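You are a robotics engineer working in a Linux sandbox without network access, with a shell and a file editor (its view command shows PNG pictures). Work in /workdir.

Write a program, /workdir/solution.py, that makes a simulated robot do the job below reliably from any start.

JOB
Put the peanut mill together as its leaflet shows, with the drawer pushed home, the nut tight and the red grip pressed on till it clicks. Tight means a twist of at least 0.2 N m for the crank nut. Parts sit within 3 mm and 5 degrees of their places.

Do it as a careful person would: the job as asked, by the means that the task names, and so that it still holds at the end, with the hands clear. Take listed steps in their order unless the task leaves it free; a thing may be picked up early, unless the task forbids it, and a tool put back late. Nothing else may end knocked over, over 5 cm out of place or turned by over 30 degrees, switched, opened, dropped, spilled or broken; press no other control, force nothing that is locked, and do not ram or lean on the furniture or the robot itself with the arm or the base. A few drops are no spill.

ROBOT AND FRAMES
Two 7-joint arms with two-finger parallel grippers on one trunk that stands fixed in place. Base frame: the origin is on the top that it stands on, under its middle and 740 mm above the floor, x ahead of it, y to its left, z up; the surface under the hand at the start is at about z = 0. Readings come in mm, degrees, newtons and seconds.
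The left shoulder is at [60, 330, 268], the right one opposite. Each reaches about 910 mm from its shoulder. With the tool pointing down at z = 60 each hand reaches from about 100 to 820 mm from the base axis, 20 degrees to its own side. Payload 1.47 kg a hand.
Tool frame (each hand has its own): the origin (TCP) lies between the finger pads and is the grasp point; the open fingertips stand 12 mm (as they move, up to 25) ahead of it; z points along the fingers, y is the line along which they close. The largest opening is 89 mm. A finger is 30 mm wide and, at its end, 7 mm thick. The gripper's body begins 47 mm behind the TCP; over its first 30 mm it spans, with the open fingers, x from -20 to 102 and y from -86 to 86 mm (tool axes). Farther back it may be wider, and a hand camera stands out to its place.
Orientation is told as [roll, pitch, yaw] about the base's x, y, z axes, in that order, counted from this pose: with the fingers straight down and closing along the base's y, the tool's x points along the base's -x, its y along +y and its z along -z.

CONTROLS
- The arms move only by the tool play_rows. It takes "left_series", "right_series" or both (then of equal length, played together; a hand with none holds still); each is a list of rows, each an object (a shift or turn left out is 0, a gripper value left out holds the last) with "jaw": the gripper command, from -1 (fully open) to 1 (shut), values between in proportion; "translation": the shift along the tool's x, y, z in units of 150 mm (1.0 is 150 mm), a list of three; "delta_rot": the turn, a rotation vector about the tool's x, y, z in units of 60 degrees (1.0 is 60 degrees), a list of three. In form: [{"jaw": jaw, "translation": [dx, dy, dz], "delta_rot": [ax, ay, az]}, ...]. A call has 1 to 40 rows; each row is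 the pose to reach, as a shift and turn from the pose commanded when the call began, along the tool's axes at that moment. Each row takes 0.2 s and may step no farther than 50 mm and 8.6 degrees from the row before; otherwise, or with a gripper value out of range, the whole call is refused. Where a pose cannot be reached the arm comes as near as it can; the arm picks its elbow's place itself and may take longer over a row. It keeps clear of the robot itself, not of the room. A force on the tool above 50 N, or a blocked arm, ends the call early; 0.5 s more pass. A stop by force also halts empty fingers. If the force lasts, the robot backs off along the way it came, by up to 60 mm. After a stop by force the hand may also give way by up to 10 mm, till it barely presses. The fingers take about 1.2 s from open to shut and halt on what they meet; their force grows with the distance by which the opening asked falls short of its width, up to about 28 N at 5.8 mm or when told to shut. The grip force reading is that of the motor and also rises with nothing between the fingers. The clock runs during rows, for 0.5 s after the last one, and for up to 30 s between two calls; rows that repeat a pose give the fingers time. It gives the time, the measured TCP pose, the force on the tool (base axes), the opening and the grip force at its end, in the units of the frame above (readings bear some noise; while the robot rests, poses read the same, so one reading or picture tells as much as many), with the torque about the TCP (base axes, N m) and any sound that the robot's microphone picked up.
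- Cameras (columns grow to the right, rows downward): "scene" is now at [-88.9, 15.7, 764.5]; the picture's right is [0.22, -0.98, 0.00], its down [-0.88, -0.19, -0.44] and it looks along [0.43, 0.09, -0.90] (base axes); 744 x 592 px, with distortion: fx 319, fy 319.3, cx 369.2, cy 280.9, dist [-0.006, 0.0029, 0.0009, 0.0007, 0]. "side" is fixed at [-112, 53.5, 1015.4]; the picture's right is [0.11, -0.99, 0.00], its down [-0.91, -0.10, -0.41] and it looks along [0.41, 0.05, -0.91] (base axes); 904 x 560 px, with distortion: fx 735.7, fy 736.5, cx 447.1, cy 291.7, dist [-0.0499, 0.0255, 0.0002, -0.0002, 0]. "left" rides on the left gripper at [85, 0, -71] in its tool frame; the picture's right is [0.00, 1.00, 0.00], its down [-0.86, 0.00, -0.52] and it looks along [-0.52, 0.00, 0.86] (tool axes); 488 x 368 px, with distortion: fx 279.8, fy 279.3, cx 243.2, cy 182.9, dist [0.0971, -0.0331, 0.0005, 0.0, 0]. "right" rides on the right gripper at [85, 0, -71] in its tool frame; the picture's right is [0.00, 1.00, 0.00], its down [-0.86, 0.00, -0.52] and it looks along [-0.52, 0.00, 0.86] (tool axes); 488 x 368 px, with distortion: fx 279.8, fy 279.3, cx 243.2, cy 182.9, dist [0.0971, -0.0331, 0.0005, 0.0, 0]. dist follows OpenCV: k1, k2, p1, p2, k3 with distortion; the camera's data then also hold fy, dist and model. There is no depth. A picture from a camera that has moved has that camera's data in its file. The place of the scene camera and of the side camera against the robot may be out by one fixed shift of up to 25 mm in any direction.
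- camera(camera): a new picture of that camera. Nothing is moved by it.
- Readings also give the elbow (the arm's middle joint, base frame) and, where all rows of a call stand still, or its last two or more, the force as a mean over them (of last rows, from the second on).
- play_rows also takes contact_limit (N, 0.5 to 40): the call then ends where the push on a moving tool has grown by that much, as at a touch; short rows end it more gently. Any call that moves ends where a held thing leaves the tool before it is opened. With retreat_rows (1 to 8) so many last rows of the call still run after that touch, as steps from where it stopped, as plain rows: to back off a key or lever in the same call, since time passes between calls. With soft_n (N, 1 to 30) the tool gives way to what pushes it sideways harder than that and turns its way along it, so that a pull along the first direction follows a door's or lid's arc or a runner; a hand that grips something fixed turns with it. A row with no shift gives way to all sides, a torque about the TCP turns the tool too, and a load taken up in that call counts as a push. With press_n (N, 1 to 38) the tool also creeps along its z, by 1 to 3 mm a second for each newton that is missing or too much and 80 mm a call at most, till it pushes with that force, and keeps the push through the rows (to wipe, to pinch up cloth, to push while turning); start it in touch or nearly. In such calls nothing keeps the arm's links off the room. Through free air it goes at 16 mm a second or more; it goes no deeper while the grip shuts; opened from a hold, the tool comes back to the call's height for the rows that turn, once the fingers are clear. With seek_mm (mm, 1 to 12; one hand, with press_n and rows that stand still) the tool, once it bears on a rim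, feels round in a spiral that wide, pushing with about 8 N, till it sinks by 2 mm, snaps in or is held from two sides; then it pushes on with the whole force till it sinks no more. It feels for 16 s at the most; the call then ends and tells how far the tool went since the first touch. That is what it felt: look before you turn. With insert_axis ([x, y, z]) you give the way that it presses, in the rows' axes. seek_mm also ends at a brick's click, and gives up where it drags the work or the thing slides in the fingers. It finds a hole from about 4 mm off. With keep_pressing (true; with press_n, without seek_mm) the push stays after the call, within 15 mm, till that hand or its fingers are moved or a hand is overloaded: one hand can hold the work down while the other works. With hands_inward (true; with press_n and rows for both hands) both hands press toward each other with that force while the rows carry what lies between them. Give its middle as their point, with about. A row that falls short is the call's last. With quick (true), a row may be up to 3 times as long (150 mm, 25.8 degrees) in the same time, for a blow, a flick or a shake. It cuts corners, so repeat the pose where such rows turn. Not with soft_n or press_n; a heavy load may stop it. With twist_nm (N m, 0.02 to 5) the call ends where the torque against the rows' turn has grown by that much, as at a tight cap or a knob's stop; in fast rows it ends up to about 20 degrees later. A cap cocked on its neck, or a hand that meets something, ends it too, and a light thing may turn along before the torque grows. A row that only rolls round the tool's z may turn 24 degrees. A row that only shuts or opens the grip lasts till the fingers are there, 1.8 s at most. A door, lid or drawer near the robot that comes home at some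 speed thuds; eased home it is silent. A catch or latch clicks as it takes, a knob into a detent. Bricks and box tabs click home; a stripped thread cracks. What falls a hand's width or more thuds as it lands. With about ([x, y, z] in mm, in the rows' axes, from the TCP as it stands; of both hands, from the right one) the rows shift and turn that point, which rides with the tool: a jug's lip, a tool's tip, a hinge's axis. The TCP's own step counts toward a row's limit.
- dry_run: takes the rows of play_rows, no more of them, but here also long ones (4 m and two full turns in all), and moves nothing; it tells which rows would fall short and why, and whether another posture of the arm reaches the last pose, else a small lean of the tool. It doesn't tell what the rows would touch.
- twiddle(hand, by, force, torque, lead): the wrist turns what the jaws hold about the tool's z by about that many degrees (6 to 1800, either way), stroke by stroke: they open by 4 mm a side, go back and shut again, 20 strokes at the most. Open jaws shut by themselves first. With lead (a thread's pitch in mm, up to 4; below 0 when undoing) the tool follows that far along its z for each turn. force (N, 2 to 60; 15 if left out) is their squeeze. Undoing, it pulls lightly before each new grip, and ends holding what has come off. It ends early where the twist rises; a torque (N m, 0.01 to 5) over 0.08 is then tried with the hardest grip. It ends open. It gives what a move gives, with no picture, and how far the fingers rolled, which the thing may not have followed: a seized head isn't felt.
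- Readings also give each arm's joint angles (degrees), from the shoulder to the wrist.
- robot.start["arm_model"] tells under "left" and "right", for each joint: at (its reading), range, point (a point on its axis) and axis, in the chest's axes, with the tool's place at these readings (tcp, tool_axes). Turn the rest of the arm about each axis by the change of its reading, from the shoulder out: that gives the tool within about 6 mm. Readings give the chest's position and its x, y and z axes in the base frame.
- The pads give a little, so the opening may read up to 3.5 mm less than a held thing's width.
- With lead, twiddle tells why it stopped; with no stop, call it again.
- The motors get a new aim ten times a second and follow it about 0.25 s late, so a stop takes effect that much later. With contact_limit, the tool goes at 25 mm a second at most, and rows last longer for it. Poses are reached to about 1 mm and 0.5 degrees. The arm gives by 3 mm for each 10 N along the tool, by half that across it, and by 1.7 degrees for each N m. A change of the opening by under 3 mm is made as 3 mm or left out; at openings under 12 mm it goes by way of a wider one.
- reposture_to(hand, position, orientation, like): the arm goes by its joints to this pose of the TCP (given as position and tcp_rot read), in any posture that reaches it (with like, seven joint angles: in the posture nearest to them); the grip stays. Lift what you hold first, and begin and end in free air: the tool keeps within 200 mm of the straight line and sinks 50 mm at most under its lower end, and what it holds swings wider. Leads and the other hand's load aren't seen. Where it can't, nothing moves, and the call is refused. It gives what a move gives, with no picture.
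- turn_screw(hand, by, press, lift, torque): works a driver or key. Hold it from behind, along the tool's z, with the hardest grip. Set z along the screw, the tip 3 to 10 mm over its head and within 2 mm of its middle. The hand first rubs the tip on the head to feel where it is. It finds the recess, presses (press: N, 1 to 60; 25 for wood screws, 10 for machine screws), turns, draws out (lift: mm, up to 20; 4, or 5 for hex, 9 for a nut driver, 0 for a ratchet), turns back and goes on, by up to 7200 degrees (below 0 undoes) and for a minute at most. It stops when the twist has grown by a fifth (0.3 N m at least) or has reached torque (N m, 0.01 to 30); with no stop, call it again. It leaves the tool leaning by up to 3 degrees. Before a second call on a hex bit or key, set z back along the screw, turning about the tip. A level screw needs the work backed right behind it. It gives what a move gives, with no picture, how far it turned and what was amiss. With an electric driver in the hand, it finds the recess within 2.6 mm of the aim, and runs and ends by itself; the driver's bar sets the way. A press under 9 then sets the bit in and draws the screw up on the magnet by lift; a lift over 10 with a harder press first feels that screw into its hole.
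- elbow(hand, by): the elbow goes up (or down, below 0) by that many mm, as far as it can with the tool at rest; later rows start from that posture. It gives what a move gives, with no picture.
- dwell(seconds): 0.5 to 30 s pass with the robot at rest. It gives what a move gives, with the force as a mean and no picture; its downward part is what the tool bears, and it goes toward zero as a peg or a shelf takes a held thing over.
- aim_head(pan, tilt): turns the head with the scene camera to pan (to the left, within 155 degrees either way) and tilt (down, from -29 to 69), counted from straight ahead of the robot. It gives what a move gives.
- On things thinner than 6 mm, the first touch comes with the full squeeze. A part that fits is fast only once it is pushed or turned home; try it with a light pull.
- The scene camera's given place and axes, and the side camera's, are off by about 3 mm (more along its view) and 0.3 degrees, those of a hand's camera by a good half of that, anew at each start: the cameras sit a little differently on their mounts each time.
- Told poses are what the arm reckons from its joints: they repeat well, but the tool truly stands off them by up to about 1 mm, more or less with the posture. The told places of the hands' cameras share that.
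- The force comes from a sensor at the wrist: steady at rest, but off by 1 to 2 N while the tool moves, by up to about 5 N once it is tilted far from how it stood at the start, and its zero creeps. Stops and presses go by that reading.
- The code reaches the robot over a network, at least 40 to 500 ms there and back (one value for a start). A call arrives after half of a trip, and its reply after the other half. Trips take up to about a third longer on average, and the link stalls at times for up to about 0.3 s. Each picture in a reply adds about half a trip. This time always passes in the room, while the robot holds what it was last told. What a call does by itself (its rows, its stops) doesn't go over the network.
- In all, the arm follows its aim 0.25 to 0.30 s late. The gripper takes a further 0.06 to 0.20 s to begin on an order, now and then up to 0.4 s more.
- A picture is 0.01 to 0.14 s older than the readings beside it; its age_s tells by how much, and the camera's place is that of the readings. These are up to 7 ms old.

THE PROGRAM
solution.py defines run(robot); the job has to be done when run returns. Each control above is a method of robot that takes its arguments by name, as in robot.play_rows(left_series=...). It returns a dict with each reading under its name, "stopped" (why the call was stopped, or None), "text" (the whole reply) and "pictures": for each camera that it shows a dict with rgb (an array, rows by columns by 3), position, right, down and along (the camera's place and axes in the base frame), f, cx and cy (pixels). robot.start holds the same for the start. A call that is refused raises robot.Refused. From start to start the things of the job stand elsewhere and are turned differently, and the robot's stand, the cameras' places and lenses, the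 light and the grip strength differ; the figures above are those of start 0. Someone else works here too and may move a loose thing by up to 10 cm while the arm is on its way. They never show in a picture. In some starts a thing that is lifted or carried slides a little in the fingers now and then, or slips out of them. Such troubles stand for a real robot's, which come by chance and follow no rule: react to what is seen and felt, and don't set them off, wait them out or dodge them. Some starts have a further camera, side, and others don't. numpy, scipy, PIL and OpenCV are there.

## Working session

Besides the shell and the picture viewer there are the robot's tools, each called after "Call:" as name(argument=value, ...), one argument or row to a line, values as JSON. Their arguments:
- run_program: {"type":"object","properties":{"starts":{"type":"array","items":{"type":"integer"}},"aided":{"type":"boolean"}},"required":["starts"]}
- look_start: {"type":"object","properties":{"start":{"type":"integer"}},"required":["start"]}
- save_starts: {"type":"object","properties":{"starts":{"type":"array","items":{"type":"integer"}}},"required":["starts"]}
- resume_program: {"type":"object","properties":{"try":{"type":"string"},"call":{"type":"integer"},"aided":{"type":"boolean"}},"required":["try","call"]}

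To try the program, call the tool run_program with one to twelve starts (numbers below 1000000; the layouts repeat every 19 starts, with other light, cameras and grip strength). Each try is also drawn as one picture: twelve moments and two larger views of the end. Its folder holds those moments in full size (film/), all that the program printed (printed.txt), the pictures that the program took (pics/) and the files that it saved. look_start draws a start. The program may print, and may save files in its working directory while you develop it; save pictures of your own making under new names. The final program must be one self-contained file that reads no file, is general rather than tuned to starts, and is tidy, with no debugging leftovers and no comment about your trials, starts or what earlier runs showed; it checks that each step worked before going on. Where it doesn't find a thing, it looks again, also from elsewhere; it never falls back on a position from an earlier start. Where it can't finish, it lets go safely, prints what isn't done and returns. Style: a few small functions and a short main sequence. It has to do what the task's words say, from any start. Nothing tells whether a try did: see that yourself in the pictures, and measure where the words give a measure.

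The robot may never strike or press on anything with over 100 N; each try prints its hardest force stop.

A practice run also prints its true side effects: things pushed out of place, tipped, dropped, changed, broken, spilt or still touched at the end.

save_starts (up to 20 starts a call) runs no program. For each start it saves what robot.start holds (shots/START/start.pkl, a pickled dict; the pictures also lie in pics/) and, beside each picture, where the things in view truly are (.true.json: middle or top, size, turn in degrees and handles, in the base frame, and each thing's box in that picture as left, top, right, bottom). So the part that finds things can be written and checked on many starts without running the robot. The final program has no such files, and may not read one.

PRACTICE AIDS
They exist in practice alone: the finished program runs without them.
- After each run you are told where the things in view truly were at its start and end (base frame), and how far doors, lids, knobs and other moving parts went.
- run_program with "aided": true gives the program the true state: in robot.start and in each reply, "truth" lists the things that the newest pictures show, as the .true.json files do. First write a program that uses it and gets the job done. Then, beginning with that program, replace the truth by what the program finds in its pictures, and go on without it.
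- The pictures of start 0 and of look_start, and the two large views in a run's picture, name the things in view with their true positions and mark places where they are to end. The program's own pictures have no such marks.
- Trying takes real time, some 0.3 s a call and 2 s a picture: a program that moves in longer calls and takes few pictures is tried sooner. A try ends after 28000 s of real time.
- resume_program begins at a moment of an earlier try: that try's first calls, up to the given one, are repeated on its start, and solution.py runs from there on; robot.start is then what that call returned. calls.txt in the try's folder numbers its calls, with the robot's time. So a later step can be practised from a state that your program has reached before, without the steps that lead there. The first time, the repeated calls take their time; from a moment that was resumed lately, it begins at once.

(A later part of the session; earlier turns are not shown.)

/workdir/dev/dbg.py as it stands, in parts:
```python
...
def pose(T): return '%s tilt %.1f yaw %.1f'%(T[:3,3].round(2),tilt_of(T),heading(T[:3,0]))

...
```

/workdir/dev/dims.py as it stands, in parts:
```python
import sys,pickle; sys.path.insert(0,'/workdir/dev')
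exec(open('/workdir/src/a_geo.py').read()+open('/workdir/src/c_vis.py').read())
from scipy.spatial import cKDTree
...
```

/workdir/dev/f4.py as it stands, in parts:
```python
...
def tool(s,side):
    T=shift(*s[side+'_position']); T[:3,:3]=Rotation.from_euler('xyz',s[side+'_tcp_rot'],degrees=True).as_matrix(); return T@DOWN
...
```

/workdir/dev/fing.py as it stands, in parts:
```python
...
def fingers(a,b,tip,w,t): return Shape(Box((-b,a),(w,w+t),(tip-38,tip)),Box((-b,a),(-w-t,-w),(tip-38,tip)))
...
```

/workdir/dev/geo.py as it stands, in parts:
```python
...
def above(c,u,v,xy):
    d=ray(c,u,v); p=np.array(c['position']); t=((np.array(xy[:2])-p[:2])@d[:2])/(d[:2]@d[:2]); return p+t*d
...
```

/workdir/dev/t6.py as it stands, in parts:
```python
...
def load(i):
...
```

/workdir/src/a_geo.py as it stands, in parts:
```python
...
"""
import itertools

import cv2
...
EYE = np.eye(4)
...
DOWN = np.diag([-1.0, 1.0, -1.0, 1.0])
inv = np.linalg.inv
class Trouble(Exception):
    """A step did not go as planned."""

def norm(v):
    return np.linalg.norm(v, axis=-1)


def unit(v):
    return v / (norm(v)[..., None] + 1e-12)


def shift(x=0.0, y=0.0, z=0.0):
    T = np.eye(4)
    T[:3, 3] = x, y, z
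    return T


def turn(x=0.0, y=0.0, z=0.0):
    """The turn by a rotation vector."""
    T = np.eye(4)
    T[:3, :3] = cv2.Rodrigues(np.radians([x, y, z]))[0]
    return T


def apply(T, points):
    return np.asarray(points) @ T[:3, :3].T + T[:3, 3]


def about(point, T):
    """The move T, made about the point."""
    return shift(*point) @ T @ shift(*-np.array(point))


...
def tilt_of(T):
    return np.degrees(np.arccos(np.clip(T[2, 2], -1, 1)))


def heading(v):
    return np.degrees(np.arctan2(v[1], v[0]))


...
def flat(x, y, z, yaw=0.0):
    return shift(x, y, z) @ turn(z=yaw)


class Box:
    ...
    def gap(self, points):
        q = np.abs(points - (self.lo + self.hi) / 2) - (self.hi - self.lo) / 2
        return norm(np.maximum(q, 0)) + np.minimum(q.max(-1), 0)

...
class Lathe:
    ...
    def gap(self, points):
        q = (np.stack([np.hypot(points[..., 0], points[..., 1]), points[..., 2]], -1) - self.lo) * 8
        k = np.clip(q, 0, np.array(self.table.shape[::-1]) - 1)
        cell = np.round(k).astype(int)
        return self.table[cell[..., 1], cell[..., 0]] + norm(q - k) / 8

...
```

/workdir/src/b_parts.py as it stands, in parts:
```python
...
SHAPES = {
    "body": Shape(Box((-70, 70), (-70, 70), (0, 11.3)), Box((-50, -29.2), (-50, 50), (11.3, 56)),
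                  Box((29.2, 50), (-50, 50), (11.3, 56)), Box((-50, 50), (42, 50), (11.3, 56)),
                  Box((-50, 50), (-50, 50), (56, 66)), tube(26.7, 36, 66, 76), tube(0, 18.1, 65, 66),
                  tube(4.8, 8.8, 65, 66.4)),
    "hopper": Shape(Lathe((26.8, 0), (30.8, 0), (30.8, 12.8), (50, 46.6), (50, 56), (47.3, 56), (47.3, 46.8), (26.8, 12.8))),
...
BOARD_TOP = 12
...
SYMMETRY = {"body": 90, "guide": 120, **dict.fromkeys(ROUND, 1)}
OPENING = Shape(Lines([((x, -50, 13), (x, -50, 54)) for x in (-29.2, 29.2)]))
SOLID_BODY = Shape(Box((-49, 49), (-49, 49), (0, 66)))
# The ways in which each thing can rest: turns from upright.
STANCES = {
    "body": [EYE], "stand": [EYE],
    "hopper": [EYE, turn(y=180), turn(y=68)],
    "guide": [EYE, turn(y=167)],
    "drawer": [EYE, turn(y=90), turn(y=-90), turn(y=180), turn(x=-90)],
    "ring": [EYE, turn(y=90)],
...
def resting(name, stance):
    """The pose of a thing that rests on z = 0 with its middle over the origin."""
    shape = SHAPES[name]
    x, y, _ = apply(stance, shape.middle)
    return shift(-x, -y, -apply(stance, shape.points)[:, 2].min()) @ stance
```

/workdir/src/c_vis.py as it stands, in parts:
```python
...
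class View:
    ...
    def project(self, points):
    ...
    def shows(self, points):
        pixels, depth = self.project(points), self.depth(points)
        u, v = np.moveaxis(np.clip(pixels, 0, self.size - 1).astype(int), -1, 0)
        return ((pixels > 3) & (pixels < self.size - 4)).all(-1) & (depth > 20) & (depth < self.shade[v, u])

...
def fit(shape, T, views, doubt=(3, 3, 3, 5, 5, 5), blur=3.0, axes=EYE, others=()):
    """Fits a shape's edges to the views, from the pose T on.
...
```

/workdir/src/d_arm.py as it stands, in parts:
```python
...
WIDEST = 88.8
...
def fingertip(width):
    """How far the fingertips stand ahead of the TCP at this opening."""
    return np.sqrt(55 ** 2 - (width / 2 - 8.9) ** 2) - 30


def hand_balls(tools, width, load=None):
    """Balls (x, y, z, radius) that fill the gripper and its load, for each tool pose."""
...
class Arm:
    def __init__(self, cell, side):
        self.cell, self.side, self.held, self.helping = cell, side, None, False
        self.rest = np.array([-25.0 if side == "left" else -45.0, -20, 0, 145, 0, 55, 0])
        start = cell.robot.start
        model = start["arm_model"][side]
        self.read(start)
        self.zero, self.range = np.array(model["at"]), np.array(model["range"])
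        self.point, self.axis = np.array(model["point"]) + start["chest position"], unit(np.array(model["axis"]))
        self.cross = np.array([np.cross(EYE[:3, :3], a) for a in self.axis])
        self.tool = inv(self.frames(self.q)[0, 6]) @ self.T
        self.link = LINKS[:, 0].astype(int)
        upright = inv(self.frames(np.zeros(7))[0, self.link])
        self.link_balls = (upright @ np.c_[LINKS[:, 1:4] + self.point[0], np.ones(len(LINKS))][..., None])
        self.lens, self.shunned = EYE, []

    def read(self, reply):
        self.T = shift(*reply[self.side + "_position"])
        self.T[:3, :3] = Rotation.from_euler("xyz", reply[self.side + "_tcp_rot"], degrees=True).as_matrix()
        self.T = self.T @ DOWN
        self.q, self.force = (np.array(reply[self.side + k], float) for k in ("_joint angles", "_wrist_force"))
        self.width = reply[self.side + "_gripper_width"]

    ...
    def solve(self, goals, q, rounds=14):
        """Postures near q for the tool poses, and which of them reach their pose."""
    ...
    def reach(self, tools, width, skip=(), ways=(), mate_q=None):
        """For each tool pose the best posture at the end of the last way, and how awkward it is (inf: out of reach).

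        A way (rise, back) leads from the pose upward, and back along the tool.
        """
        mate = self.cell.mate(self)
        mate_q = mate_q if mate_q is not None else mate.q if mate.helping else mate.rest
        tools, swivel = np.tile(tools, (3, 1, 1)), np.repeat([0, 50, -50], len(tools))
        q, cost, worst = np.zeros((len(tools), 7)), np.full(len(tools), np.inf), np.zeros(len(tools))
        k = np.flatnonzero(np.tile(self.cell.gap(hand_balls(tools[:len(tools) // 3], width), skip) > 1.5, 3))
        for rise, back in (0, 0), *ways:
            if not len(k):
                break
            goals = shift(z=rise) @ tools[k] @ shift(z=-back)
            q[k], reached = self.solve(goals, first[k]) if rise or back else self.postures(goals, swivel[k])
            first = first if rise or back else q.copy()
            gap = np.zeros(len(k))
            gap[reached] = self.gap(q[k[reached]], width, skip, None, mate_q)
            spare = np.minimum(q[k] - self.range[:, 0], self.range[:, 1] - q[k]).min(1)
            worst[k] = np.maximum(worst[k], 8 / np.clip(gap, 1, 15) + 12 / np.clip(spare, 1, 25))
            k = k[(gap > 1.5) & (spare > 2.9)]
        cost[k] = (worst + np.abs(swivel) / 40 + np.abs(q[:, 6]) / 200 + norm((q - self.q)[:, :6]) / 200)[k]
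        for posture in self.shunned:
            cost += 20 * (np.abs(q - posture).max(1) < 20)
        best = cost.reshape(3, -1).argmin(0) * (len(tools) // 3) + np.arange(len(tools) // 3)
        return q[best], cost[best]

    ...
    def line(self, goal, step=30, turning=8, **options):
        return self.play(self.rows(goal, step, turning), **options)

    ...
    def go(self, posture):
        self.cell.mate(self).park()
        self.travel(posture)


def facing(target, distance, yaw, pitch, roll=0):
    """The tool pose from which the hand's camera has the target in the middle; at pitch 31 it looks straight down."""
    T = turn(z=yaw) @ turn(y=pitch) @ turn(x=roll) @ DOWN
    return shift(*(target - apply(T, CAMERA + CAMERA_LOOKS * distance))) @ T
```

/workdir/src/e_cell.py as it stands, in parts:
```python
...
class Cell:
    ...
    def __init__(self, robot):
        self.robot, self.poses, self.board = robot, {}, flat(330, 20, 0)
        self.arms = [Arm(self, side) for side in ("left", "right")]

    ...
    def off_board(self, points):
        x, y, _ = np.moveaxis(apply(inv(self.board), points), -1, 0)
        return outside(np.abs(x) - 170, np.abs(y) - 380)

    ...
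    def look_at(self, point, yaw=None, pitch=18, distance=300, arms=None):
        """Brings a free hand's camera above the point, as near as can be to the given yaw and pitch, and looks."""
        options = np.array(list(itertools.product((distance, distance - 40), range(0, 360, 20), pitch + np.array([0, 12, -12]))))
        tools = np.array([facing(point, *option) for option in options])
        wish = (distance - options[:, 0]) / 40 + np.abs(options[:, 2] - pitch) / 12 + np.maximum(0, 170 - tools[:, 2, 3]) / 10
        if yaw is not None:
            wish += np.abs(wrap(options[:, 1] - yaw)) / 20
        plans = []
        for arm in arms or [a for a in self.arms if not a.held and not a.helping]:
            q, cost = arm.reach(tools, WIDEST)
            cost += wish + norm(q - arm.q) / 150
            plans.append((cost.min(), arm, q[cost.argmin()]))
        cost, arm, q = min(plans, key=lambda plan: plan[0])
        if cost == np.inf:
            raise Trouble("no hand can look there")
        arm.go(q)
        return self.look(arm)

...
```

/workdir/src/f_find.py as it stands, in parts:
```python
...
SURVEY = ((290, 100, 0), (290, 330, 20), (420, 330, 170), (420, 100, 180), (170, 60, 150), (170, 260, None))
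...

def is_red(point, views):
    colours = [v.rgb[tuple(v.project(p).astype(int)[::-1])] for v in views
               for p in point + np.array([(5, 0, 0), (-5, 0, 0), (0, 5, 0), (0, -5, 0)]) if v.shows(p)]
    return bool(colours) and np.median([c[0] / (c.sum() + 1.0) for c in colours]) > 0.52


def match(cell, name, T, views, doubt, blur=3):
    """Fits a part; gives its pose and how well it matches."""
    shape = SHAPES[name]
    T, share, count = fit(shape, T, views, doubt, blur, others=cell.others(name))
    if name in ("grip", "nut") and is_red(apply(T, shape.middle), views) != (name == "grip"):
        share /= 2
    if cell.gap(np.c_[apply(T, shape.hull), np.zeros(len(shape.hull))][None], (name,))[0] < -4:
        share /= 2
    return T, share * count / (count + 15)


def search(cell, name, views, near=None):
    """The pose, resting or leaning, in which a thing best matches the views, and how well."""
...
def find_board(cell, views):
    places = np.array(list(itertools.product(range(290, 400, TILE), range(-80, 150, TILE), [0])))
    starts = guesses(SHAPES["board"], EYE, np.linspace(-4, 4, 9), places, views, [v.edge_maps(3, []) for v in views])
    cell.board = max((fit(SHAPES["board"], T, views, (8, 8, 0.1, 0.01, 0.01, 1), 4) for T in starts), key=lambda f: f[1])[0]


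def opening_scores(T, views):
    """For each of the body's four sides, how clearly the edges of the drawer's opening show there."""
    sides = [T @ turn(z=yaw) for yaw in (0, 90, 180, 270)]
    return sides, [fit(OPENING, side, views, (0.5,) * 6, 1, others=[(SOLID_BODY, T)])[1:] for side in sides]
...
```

View /workdir/v/m.png

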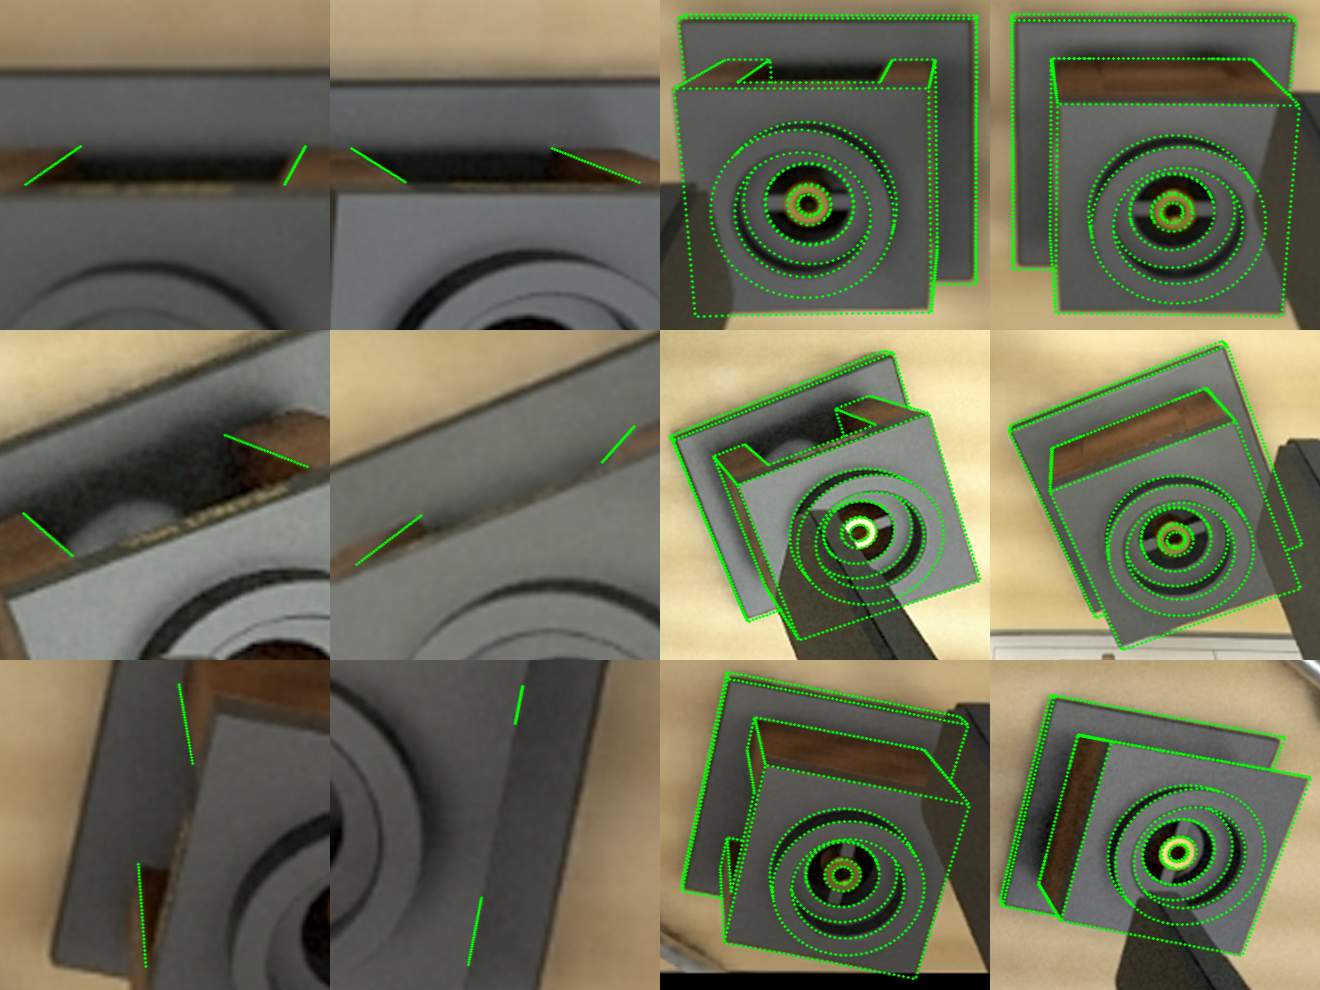

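```bash
cd /workdir && python - <<'E'
p='src/b_parts.py'; s=open(p).read()
a=s.index('OPENING ='); b=s.index('# The ways in which')
s=s[:a]+s[b:]
open(p,'w').write(s)
p='src/f_find.py'; s=open(p).read()
a=s.index('def is_red'); b=s.index('def match')
s=s[:a]+'''def colour(points, views):
    """The shares of red, green and blue at the points; None if no view shows them."""
    seen = [v.rgb[tuple(v.project(p).astype(int)[::-1])] + 4.0 for v in views for p in points if v.shows(p)]
    return np.median([rgb / rgb.sum() for rgb in seen], 0) if seen else None


'''+s[b:]
s=s.replace('''    if name in ("grip", "nut") and is_red(apply(T, shape.middle), views) != (name == "grip"):
        share /= 2
''','''    tint = colour(apply(T, shape.middle) + 5 * np.vstack([EYE[:2, :3], -EYE[:2, :3]]), views)
    if name in ("grip", "nut") and tint is not None and (tint[0] - tint[1] > 0.22) != (name == "grip"):
        share /= 2
''')
a=s.index('def opening_scores')
s=s[:a]+'''def glances(cell, looks):
    """The views (point, yaw, pitch, distance) that a hand can get."""
    views = []
    for look in looks:
        with contextlib.suppress(Trouble):
            views.append(cell.look_at(*look))
    return views


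def face_opening(cell, views):
    """Turns the body's pose so that its -y side is the one that is not brown wood."""
    T = cell.poses["body"]
    sides = [T @ turn(z=yaw) for yaw in (0, 90, 180, 270)]
    views += glances(cell, [(apply(side, (0, -30, 40)), heading(side[:, 1]), 0, 280) for side in sides])
    patch = [(x, -50, z) for x in (-12, 0, 12) for z in (18, 26)]
    tints = [colour(apply(side, patch), [v for v in views if unit(apply(inv(side), v.T[:3, 3]) - patch[0])[1] < -0.25])
             for side in sides]
    brown = np.array([np.nan if tint is None else tint[0] - tint[2] for tint in tints])
    if DEBUG: print("brown", brown)
    side = sides[np.nan_to_num(brown, nan=0.55 * np.nanmax(brown)).argmin()]
    cell.poses["body"] = match(cell, "body", side, views, (3, 3, 0.3, 0.1, 0.1, 2))[0]


def survey(cell):
    """Looks over the whole workplace and finds all things that are not yet on the mill."""
    views = glances(cell, [((x, side * y, BOARD_TOP), yaw and side * yaw, 18, 320) for side in (1, -1) for x, y, yaw in SURVEY])
    find_board(cell, views)
    loose = [name for name in BY_SIZE if name not in cell.mill]
    for name in loose:
        cell.poses.pop(name, None)
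    for name in loose:
        T, share = search(cell, name, views)
        if share > FOUND:
            cell.poses[name] = T
            if name == "body":
                face_opening(cell, views)


def confirm(cell, name, views, doubt=(4, 4, 0.7, 0.5, 0.5, 4)):
    """Refines the pose of a thing; False if the views don't show it there."""
    T, share = match(cell, name, cell.poses[name], views, doubt)
    if share > FOUND:
        cell.poses[name] = T
    return share > FOUND


def locate(cell, name):
    """Makes sure where a loose thing is now: looks at its place, then round it, then everywhere."""
    if name in cell.poses:
        middle = apply(cell.poses[name], SHAPES[name].middle)
        views = [cell.look_at(middle, None, 18, 260)]
        if confirm(cell, name, views):
            return
        del cell.poses[name]
        views = glances(cell, [(middle, yaw, 15, 300) for yaw in (0, 120, 240)])
        T, share = search(cell, name, views, middle)
        if share > FOUND:
            cell.poses[name] = T
            return
    survey(cell)
    if name not in cell.poses:
        raise Trouble("the %s is nowhere to be seen" % name)
DEBUG = None
'''
s=s.replace('''LEANS =''','''BY_SIZE = ("body", "hopper", "guide", "drawer", "ring", "crank", "spindle", "stand", "grip", "nut")
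FOUND = 0.26
LEANS =''')
open(p,'w').write(s)
p='src/a_geo.py'; s=open(p).read()
s=s.replace("import itertools\n","import contextlib\nimport functools\nimport itertools\n")
open(p,'w').write(s)
p='src/e_cell.py'; s=open(p).read()
s=s.replace("self.robot, self.poses, self.board = robot, {}, flat(330, 20, 0)","self.robot, self.poses, self.mill, self.board = robot, {}, [], flat(330, 20, 0)")
s=s.replace("facing(point, *option)","facing(np.array(point), *option)")
open(p,'w').write(s)
p='src/d_arm.py'; s=open(p).read()
s=s.replace('''        A way (rise, back) leads from the pose upward, and back along the tool.
''','''        A way (move, back) leads from the pose by a move in the room, and back along the tool.
''')
s=s.replace('''        for rise, back in (0, 0), *ways:
            if not len(k):
                break
            goals = shift(z=rise) @ tools[k] @ shift(z=-back)
            q[k], reached = self.solve(goals, first[k]) if rise or back else self.postures(goals, swivel[k])
            first = first if rise or back else q.copy()
''','''        first = None
        for move, back in (EYE, 0), *ways:
            if not len(k):
                break
            goals = move @ tools[k] @ shift(z=-back)
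            q[k], reached = self.postures(goals, swivel[k]) if first is None else self.solve(goals, first[k])
            first = q.copy() if first is None else first
''')
open(p,'w').write(s)
E
cat > src/g_plan.py <<'E'


# ---------------------------------------------------------------- taking and setting down

ALL_ROUND = range(0, 360, 30)
# Where each part can be held: the point between the pads, the closing line's turn from the part's y,
# the width there, and how far the fingertips reach past the point.
HOLDS = {
    "drawer": [((0, -14, 25), 90, 55, 12), ((0, 56.5, 32), 0, 3, 6)],
    "ring": [((0, 0, 17), 0, 52, 4.5)],
    "spindle": [((0, 0, 82), 0, 12, 12), ((0, 0, 60), 0, 12, 4.5)],
    "hopper": [((0, 48.6, 52), 0, 3, 4), ((0, 0, 6.4), 0, 61.6, 3)],
    "guide": [((0, 0, 17), 0, 23, 4.5)],
    "crank": [((0, 0, 7), 0, 22, 4.5)],
    "nut": [((0, 0, 9), 0, 27.4, 4.5)],
    "grip": [((0, 0, 26.7), 0, 27.8, 6)],
}


def pinch(width, depth, pitch=0, aside=0):
    """The tool pose that holds the origin from above."""
    return turn(y=pitch) @ DOWN @ shift(aside, 0, depth - fingertip(width))


def opening(width):
    return min(width + 26, WIDEST)


@functools.cache
def grasps_of(name):
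    """For each hold: its width, the tool poses (in the part's frame) that keep clear of the part, and their drawbacks."""
    result = []
    for rank, (point, yaw, width, depth) in enumerate(HOLDS[name]):
        spins = ALL_ROUND if name in SYMMETRY else [0]
        flips = (0, 180) if any(point[:2]) or name not in SYMMETRY else [0]
        options = np.array(list(itertools.product(spins, flips, range(-165, 181, 15), (0, -8, 8))))
        tools = np.array([turn(z=spin) @ flat(*point, yaw + flip) @ pinch(width, depth, pitch, aside)
                          for spin, flip, pitch, aside in options])
        clear = np.ones(len(tools), bool)
        for jaws, back, margin in (width, 0, -3), (opening(width), 0, 1.5), (opening(width), 25, 1.5):
            balls = hand_balls(tools @ shift(z=-back), jaws)
            clear &= (SHAPES[name].gap(balls[..., :3]) - balls[..., 3]).min(1) > margin
        result.append((width, tools[clear], (rank + np.abs(options[:, 3]) / 8)[clear]))
    return result


def slant_cost(tools):
    """The drawback of a tool that does not point down, above all with its camera underneath."""
    return 4 * (1 + tools[..., 2, 2]) ** 0.75 + 2 * np.maximum(0, -tools[..., 2, 0]) + 50 * np.maximum(0, tools[..., 2, 2] - 0.2)


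def plan_move(cell, name, goals, ways, arms=None, mate_q=None):
    """How best to take a part so that it can be brought to one of the goals: (arm, grasp, width, posture) or None."""
    best, plan = 60, None
    for (width, grasps, drawback), arm in itertools.product(grasps_of(name), arms or cell.arms):
        tools = cell.poses[name] @ grasps
        drawback = drawback + slant_cost(tools) + slant_cost(goals[0] @ grasps)
        usable = np.flatnonzero((drawback < 20) & (tools[:, 2, 2] < -0.3) & (np.abs(tools[:, 2, 1]) < 0.5))
        usable = usable[cell.gap(hand_balls(tools[usable], width), (name,)) > 1.5]
        postures, cost = arm.reach(tools[usable], opening(width), (name,), ((shift(z=80), 0), (EYE, 60)))
        cost += drawback[usable]
        for k in np.argsort(cost)[:40]:
            if cost[k] + 1.5 >= best:
                break
            there = place_costs(cell, arm, name, goals @ grasps[usable[k]], width, ways, mate_q)[1].min()
            if cost[k] + there < best:
                best, plan = cost[k] + there, (arm, grasps[usable[k]], width, postures[k])
    return plan


def place_costs(cell, arm, name, tools, width, ways, mate_q=None):
    postures, cost = arm.reach(tools, width + 14, (name,), ((EYE, 50), *ways), mate_q)
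    return postures, np.where(cell.gap(hand_balls(tools, width), (name,)) > 0.5, cost, np.inf)


def take(cell, name, arm, grasp, width, posture):
    """Grips a part and lifts it."""
    arm.jaws(WIDEST)
    arm.go(posture)
    if not confirm(cell, name, [cell.look(arm)]):
        raise Moved("the %s is not where it was" % name)
    goal = cell.poses[name] @ grasp
    arm.jaws(opening(width))
    for back, step in (35, 10), (12, 5), (0, 2):
        arm.line(goal @ shift(z=-back), step, contact_limit=5)
        if norm((goal @ shift(z=-back) - arm.T)[:3, 3]) > 3.5:
            raise Trouble("the fingers met something beside the %s" % name)
    in_hand = inv(arm.T) @ cell.poses[name]
    arm.jaws(0)
    if abs(arm.width - width - 0.5) > 3.5:
        raise Trouble("the fingers missed the %s" % name)
    arm.held, arm.grip = (name, shift(y=(inv(grasp) - in_hand)[1, 3]) @ in_hand), arm.width
    del cell.poses[name]
    arm.line(shift(z=20) @ arm.T, 5)
    arm.line(shift(z=60) @ arm.T, 15)
    check_hold(cell, arm, cell.look(arm))


def check_hold(cell, arm, view):
    """Finds how the part now sits in the fingers."""
    name, in_hand = arm.held
    if arm.width < arm.grip - 3:
        raise Trouble("the %s slipped out" % name)
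    pad = apply(arm.T, (0, 0, fingertip(arm.width) - 5))
    fits = []
    for x, z, pitch in itertools.product((0, -4, 4), (0, 4, 8), (0, -9, 9)):
        start = about(pad, turn(*arm.T[:3, 1] * pitch)) @ arm.T @ shift(x, 0, z) @ in_hand
        T, share, _ = fit(SHAPES[name], start, [view], (1.5, 0.4, 1, 1.5, 3, 3), 2.5, arm.T)
        fits.append((share - 0.03 * bool(fits), T))
        if fits[0][0] > 0.45:
            break
    share, T = max(fits, key=lambda f: f[0])
    if share < 0.2:
        raise Trouble("the %s does not sit well in the fingers" % name)
    arm.held = name, inv(arm.T) @ T


def carry(cell, arm, goals, ways):
    """Brings the held part to the end of the last way from the goal that suits best, and gives that goal."""
    name, in_hand = arm.held
    postures, cost = place_costs(cell, arm, name, goals @ inv(in_hand), arm.width, ways)
    if cost.min() == np.inf:
        raise Trouble("the %s can't be brought to its place" % name)
    arm.go(postures[cost.argmin()])
    return goals[cost.argmin()]


def steer(arm, pose, step=10, **options):
    """Moves the held part to a pose."""
    return arm.line(pose @ inv(arm.held[1]), step, **options)


def let_go(cell, arm):
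    name, in_hand = arm.held
    cell.poses[name], arm.held = arm.T @ in_hand, None
    arm.jaws(min(arm.width + 14, WIDEST))
    arm.line(arm.T @ shift(z=-50), 10)
    arm.jaws(WIDEST)


# The room that the drawer needs in front of the body.
RUNWAY = Box((-47, 47), (-176, -70), (12.5, 80))


def free_poses(cell, name, stance):
    """Poses on the board, clear of everything, where both arms reach well."""
    spots = apply(cell.board, list(itertools.product(range(-120, 121, 30), range(-330, 331, 30), [BOARD_TOP])))
    taken = [apply(T, SHAPES[n].hull) for n, T in cell.poses.items()]
    if "drawer" not in cell.mill:
        taken.append(apply(cell.poses["body"], RUNWAY.points[::4]))
    room = np.minimum(norm(spots[:, None, :2] - np.vstack(taken)[:, :2]).min(1), 15 - cell.off_board(spots))
    room -= norm(apply(resting(name, stance), SHAPES[name].hull)[:, :2]).max()
    score = norm(spots[:, :2] - (330, 0)) / 5 - np.minimum(room, 55) + 1000 * (room < 15)
    return np.array([flat(*spot, yaw) @ resting(name, stance) for spot in spots[np.argsort(score)[:6]] for yaw in ALL_ROUND])


def set_down(cell, arm, goals):
    goal = carry(cell, arm, goals, ((shift(z=60), 0),))
    check_hold(cell, arm, cell.look(arm))
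    steer(arm, shift(z=12) @ goal, 5, contact_limit=4)
    steer(arm, shift(z=-3) @ goal, 1, contact_limit=3)
    let_go(cell, arm)


def restage(cell, name):
    """Sets a part down on a free spot, as nearly upright as it can be got in one go."""
    for stance in sorted(STANCES[name], key=tilt_of):
        goals = free_poses(cell, name, stance)
        plan = plan_move(cell, name, goals, ((shift(z=60), 0),))
        if plan:
            take(cell, name, *plan)
            return set_down(cell, plan[0], goals)
    raise Trouble("no hand can take the %s" % name)


def fetch(cell, name, goals, ways, arms=None, mate_q=None):
    """Takes a part so that it can be brought to one of the goals; sets it down elsewhere first if need be."""
    for _ in range(4):
        locate(cell, name)
        plan = plan_move(cell, name, goals, ways, arms, mate_q)
        with contextlib.suppress(Moved):
            if plan:
                take(cell, name, *plan)
                return plan[0]
            restage(cell, name)
    raise Trouble("the %s can't be taken in a way that suits its place" % name)
E
cat > src/h_steps.py <<'E'


# ---------------------------------------------------------------- the steps

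# For each part of the stack: the heights (above the body's foot) at which it first meets the mill
# and at which it sits, and the part on which it is centred.
SEATS = {"ring": (76, 66, "body"), "spindle": (88, 57.5, "body"), "hopper": (171, 76, "ring"),
         "guide": (164, 124.8, "spindle"), "crank": (171, 147.4, "guide"), "nut": (171, 166, "crank"),
         "grip": (171.5, 163, "crank")}
PIN = 69.5
PROBES = [(0, 0)] + [(r * np.cos(a), r * np.sin(a)) for r, n in ((1.1, 6), (2.2, 10)) for a in np.arange(n) * 2 * np.pi / n]


def seat(cell, name, yaw, height=None):
    """The pose of a part over the middle of the one that it goes on."""
    _, level, base = SEATS[name]
    x, y, _ = apply(cell.poses[base], (PIN * (name == "grip"), 0, {"body": 70, "spindle": 95}.get(base, 15)))
    return flat(x, y, BOARD_TOP + (height or level), yaw)


def seats(cell, name, yaws=ALL_ROUND):
    """The poses in which a part may sit, and the way down to them."""
    meet, level, _ = SEATS[name]
    return np.array([seat(cell, name, yaw) for yaw in yaws]), ((shift(z=meet - level + 25), 0),)


def height(arm):
    return (arm.T @ arm.held[1])[2, 3] - BOARD_TOP


def check_mill(cell):
    """Looks whether the mill still stands where it did."""
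    if not confirm(cell, "body", [cell.look_at(apply(cell.poses["body"], (0, 0, 50)), None, 18, 300)], (3, 3, 0.3, 0.1, 0.1, 2)):
        raise Trouble("the body is not where it was")


def aim(cell, arm):
    """Looks at the held part and at what it goes on."""
    view = cell.look(arm)
    check_hold(cell, arm, view)
    confirm(cell, SEATS[arm.held[0]][2], [view], (1.5, 1.5, 0.5, 0.2, 0.2, 1))


def lower(cell, arm, yaw, low_enough):
    """Lowers the held part onto the mill by touch; where it lands too high, it tries again a little aside."""
    name = arm.held[0]
    meet, level, _ = SEATS[name]
    aim(cell, arm)
    steer(arm, seat(cell, name, yaw, meet + 12), 5, contact_limit=4)
    start = meet + 4
    for probe in PROBES:
        steer(arm, shift(*probe) @ seat(cell, name, yaw, start + 3), 3)
        aim(cell, arm)
        for stop, step in (start, 2), (min(start, level + 16), 3), (level - 4, 1.2):
            if steer(arm, shift(*probe) @ seat(cell, name, yaw, stop), step, contact_limit=3)["stopped"]:
                break
        if height(arm) < low_enough:
            return
        start = height(arm) + 3
        arm.line(shift(z=6) @ arm.T, 3)
    raise Trouble("the %s does not go into its place" % name)


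def release(cell, arm):
    """Lets go of a part on the mill and looks whether it sits."""
    name = arm.held[0]
    let_go(cell, arm)
    seen = confirm(cell, name, [cell.look(arm)], (2, 2, 1.5, 2, 2, 4))
    if not seen or tilt_of(cell.poses[name]) > 9 or norm((cell.poses[name] - seat(cell, name, 0))[:3, 3]) > 5:
        raise Trouble("the %s does not sit in its place" % name)


def stack(cell, name):
    check_mill(cell)
    yaws = heading(cell.poses["body"][:, 0]) + np.array((0, 120, 240) if name == "guide" else ALL_ROUND)
    arm = fetch(cell, name, *seats(cell, name, yaws))
    goal = carry(cell, arm, *seats(cell, name, yaws))
    lower(cell, arm, heading(goal[:, 0]), SEATS[name][1] + 2.8)
    release(cell, arm)


def clear_runway(cell):
    for name in list(HOLDS)[1:]:
        for _ in range(3):
            if name in cell.poses and RUNWAY.gap(apply(inv(cell.poses["body"]) @ cell.poses[name], SHAPES[name].points)).min() < 0:
                locate(cell, name)
                with contextlib.suppress(Moved):
                    restage(cell, name)


def slide_drawer_in(cell):
    """Carries the drawer into the opening as far as the fingers let it go."""
    def at(y, z=13.5):
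        return cell.poses["body"] @ shift(0, y, z)
    ways = (at(-57) @ inv(at(-116)), 0), (at(-57) @ inv(at(-116)), 50), (shift(z=50), 0)
    arm = fetch(cell, "drawer", at(-116)[None], ways)
    carry(cell, arm, at(-116)[None], ways)
    for y, z in (-116, 25), (-114, 13.5):
        view = cell.look(arm)
        check_hold(cell, arm, view)
        confirm(cell, "body", [view], (1.5, 1.5, 0.3, 0.1, 0.1, 1))
        steer(arm, at(y, z), 5, contact_limit=5)
    for x, z in (0, 0), (0, 1.2), (1.5, 0.6), (-1.5, 0.6), (0, -1):
        steer(arm, at(-112, 13.5 + z) @ shift(x), 3)
        steer(arm, at(-57, 13.5 + z) @ shift(x), 2, contact_limit=5)
        if (inv(at(0)) @ arm.T @ arm.held[1])[1, 3] > -66:
            return let_go(cell, arm)
        steer(arm, at(-118, 14), 5)
        check_hold(cell, arm, cell.look(arm))
    raise Trouble("the drawer does not go into the opening")


def push(cell, tools, start, end, force):
    """Pushes with the shut fingers from the poses' start to their end; gives how far short of it they stopped."""
    ways = (end @ inv(start), 0), (shift(z=50), 0)
    plans = [(arm, *arm.reach(start @ tools, 0, (), ways[1:])) for arm in cell.arms if not arm.helping]
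    arm, postures, cost = min(plans, key=lambda plan: (plan[2] + slant_cost(start @ tools)).min())
    k = (cost + slant_cost(start @ tools)).argmin()
    if cost[k] == np.inf:
        raise Trouble("no hand reaches the drawer's knob")
    arm.jaws(0)
    arm.go(postures[k])
    arm.line(start @ tools[k], 5, contact_limit=5)
    arm.line(end @ tools[k], 1.5, contact_limit=force)
    short = norm((end @ tools[k] - arm.T)[:3, 3])
    arm.line(start @ tools[k], 10)
    arm.line(shift(z=60) @ arm.T, 15)
    arm.jaws(WIDEST)
    return short


def fit_drawer(cell, name):
    check_mill(cell)
    if name not in cell.poses or norm((inv(cell.poses["body"]) @ cell.poses[name])[:2, 3]) > 80:
        clear_runway(cell)
        slide_drawer_in(cell)
    tools = np.array([shift(0, -71.5, 22) @ turn(z=yaw) @ pinch(0, 7) for yaw in (90, 270)])
    for force in 8, 16, 30:
        body = cell.poses["body"]
        out = (inv(body) @ cell.poses[name])[1, 3]
        short = push(cell, tools, body @ shift(0, out - 10, 12.3), body @ shift(0, -15, 12.3), force)
        cell.poses[name] = body @ shift(0, -15 - short, 12.3)
        views = glances(cell, [(apply(body, (0, -50, 40)), heading(body[:, 1]) + aside, 10, 220) for aside in (-50, 50)])
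        confirm(cell, "body", views, (3, 3, 0.3, 0.1, 0.1, 2))
        if confirm(cell, name, views) and (inv(cell.poses["body"]) @ cell.poses[name])[1, 3] > -21.5:
            return
    raise Trouble("the drawer does not go home")
E
python - <<'E'
p='/workdir/src/a_geo.py'; s=open(p).read()
s=s.replace('''def norm(v):''','''class Moved(Trouble):
    """A thing is no longer where it was seen."""


def norm(v):''')
open(p,'w').write(s)
p='/workdir/src/d_arm.py'; s=open(p).read()
s=s.replace("self.lens, self.shunned = EYE, []","self.lens, self.shunned, self.grip = EYE, [], 0")
open(p,'w').write(s)
E
cat v/a.txt; python -c "
import json;t=json.load(open('/workdir/shots/9/pics/000_scene.true.json'))['things'][0];print(t)"; grep -h -o -i "[^.]*\(sound\|heard\)[^.]*\." runs/01*/printed.txt | sort | uniq -c | head
```

```text
26 board 1| bod 49/0 e1 hop 48/16 e1 gui 55/0 e1 dra 46/34 e0 rin 49/13 e2 cra 46/3 e2 spi 40/9 e1 sta 32/17 e0 gri 35/4 e0 t82/83 nut 54/16 e2 93
{'name': 'peanut mill body', 'centre': [360.0, 0.0, 50.0], 'size': [140.0, 140.0, 76.0], 'yaw': -90.0, 'tilt': 0, 'foot_top_z': [12.0, 88.0], 'box': [328, 231, 396, 296]}
```

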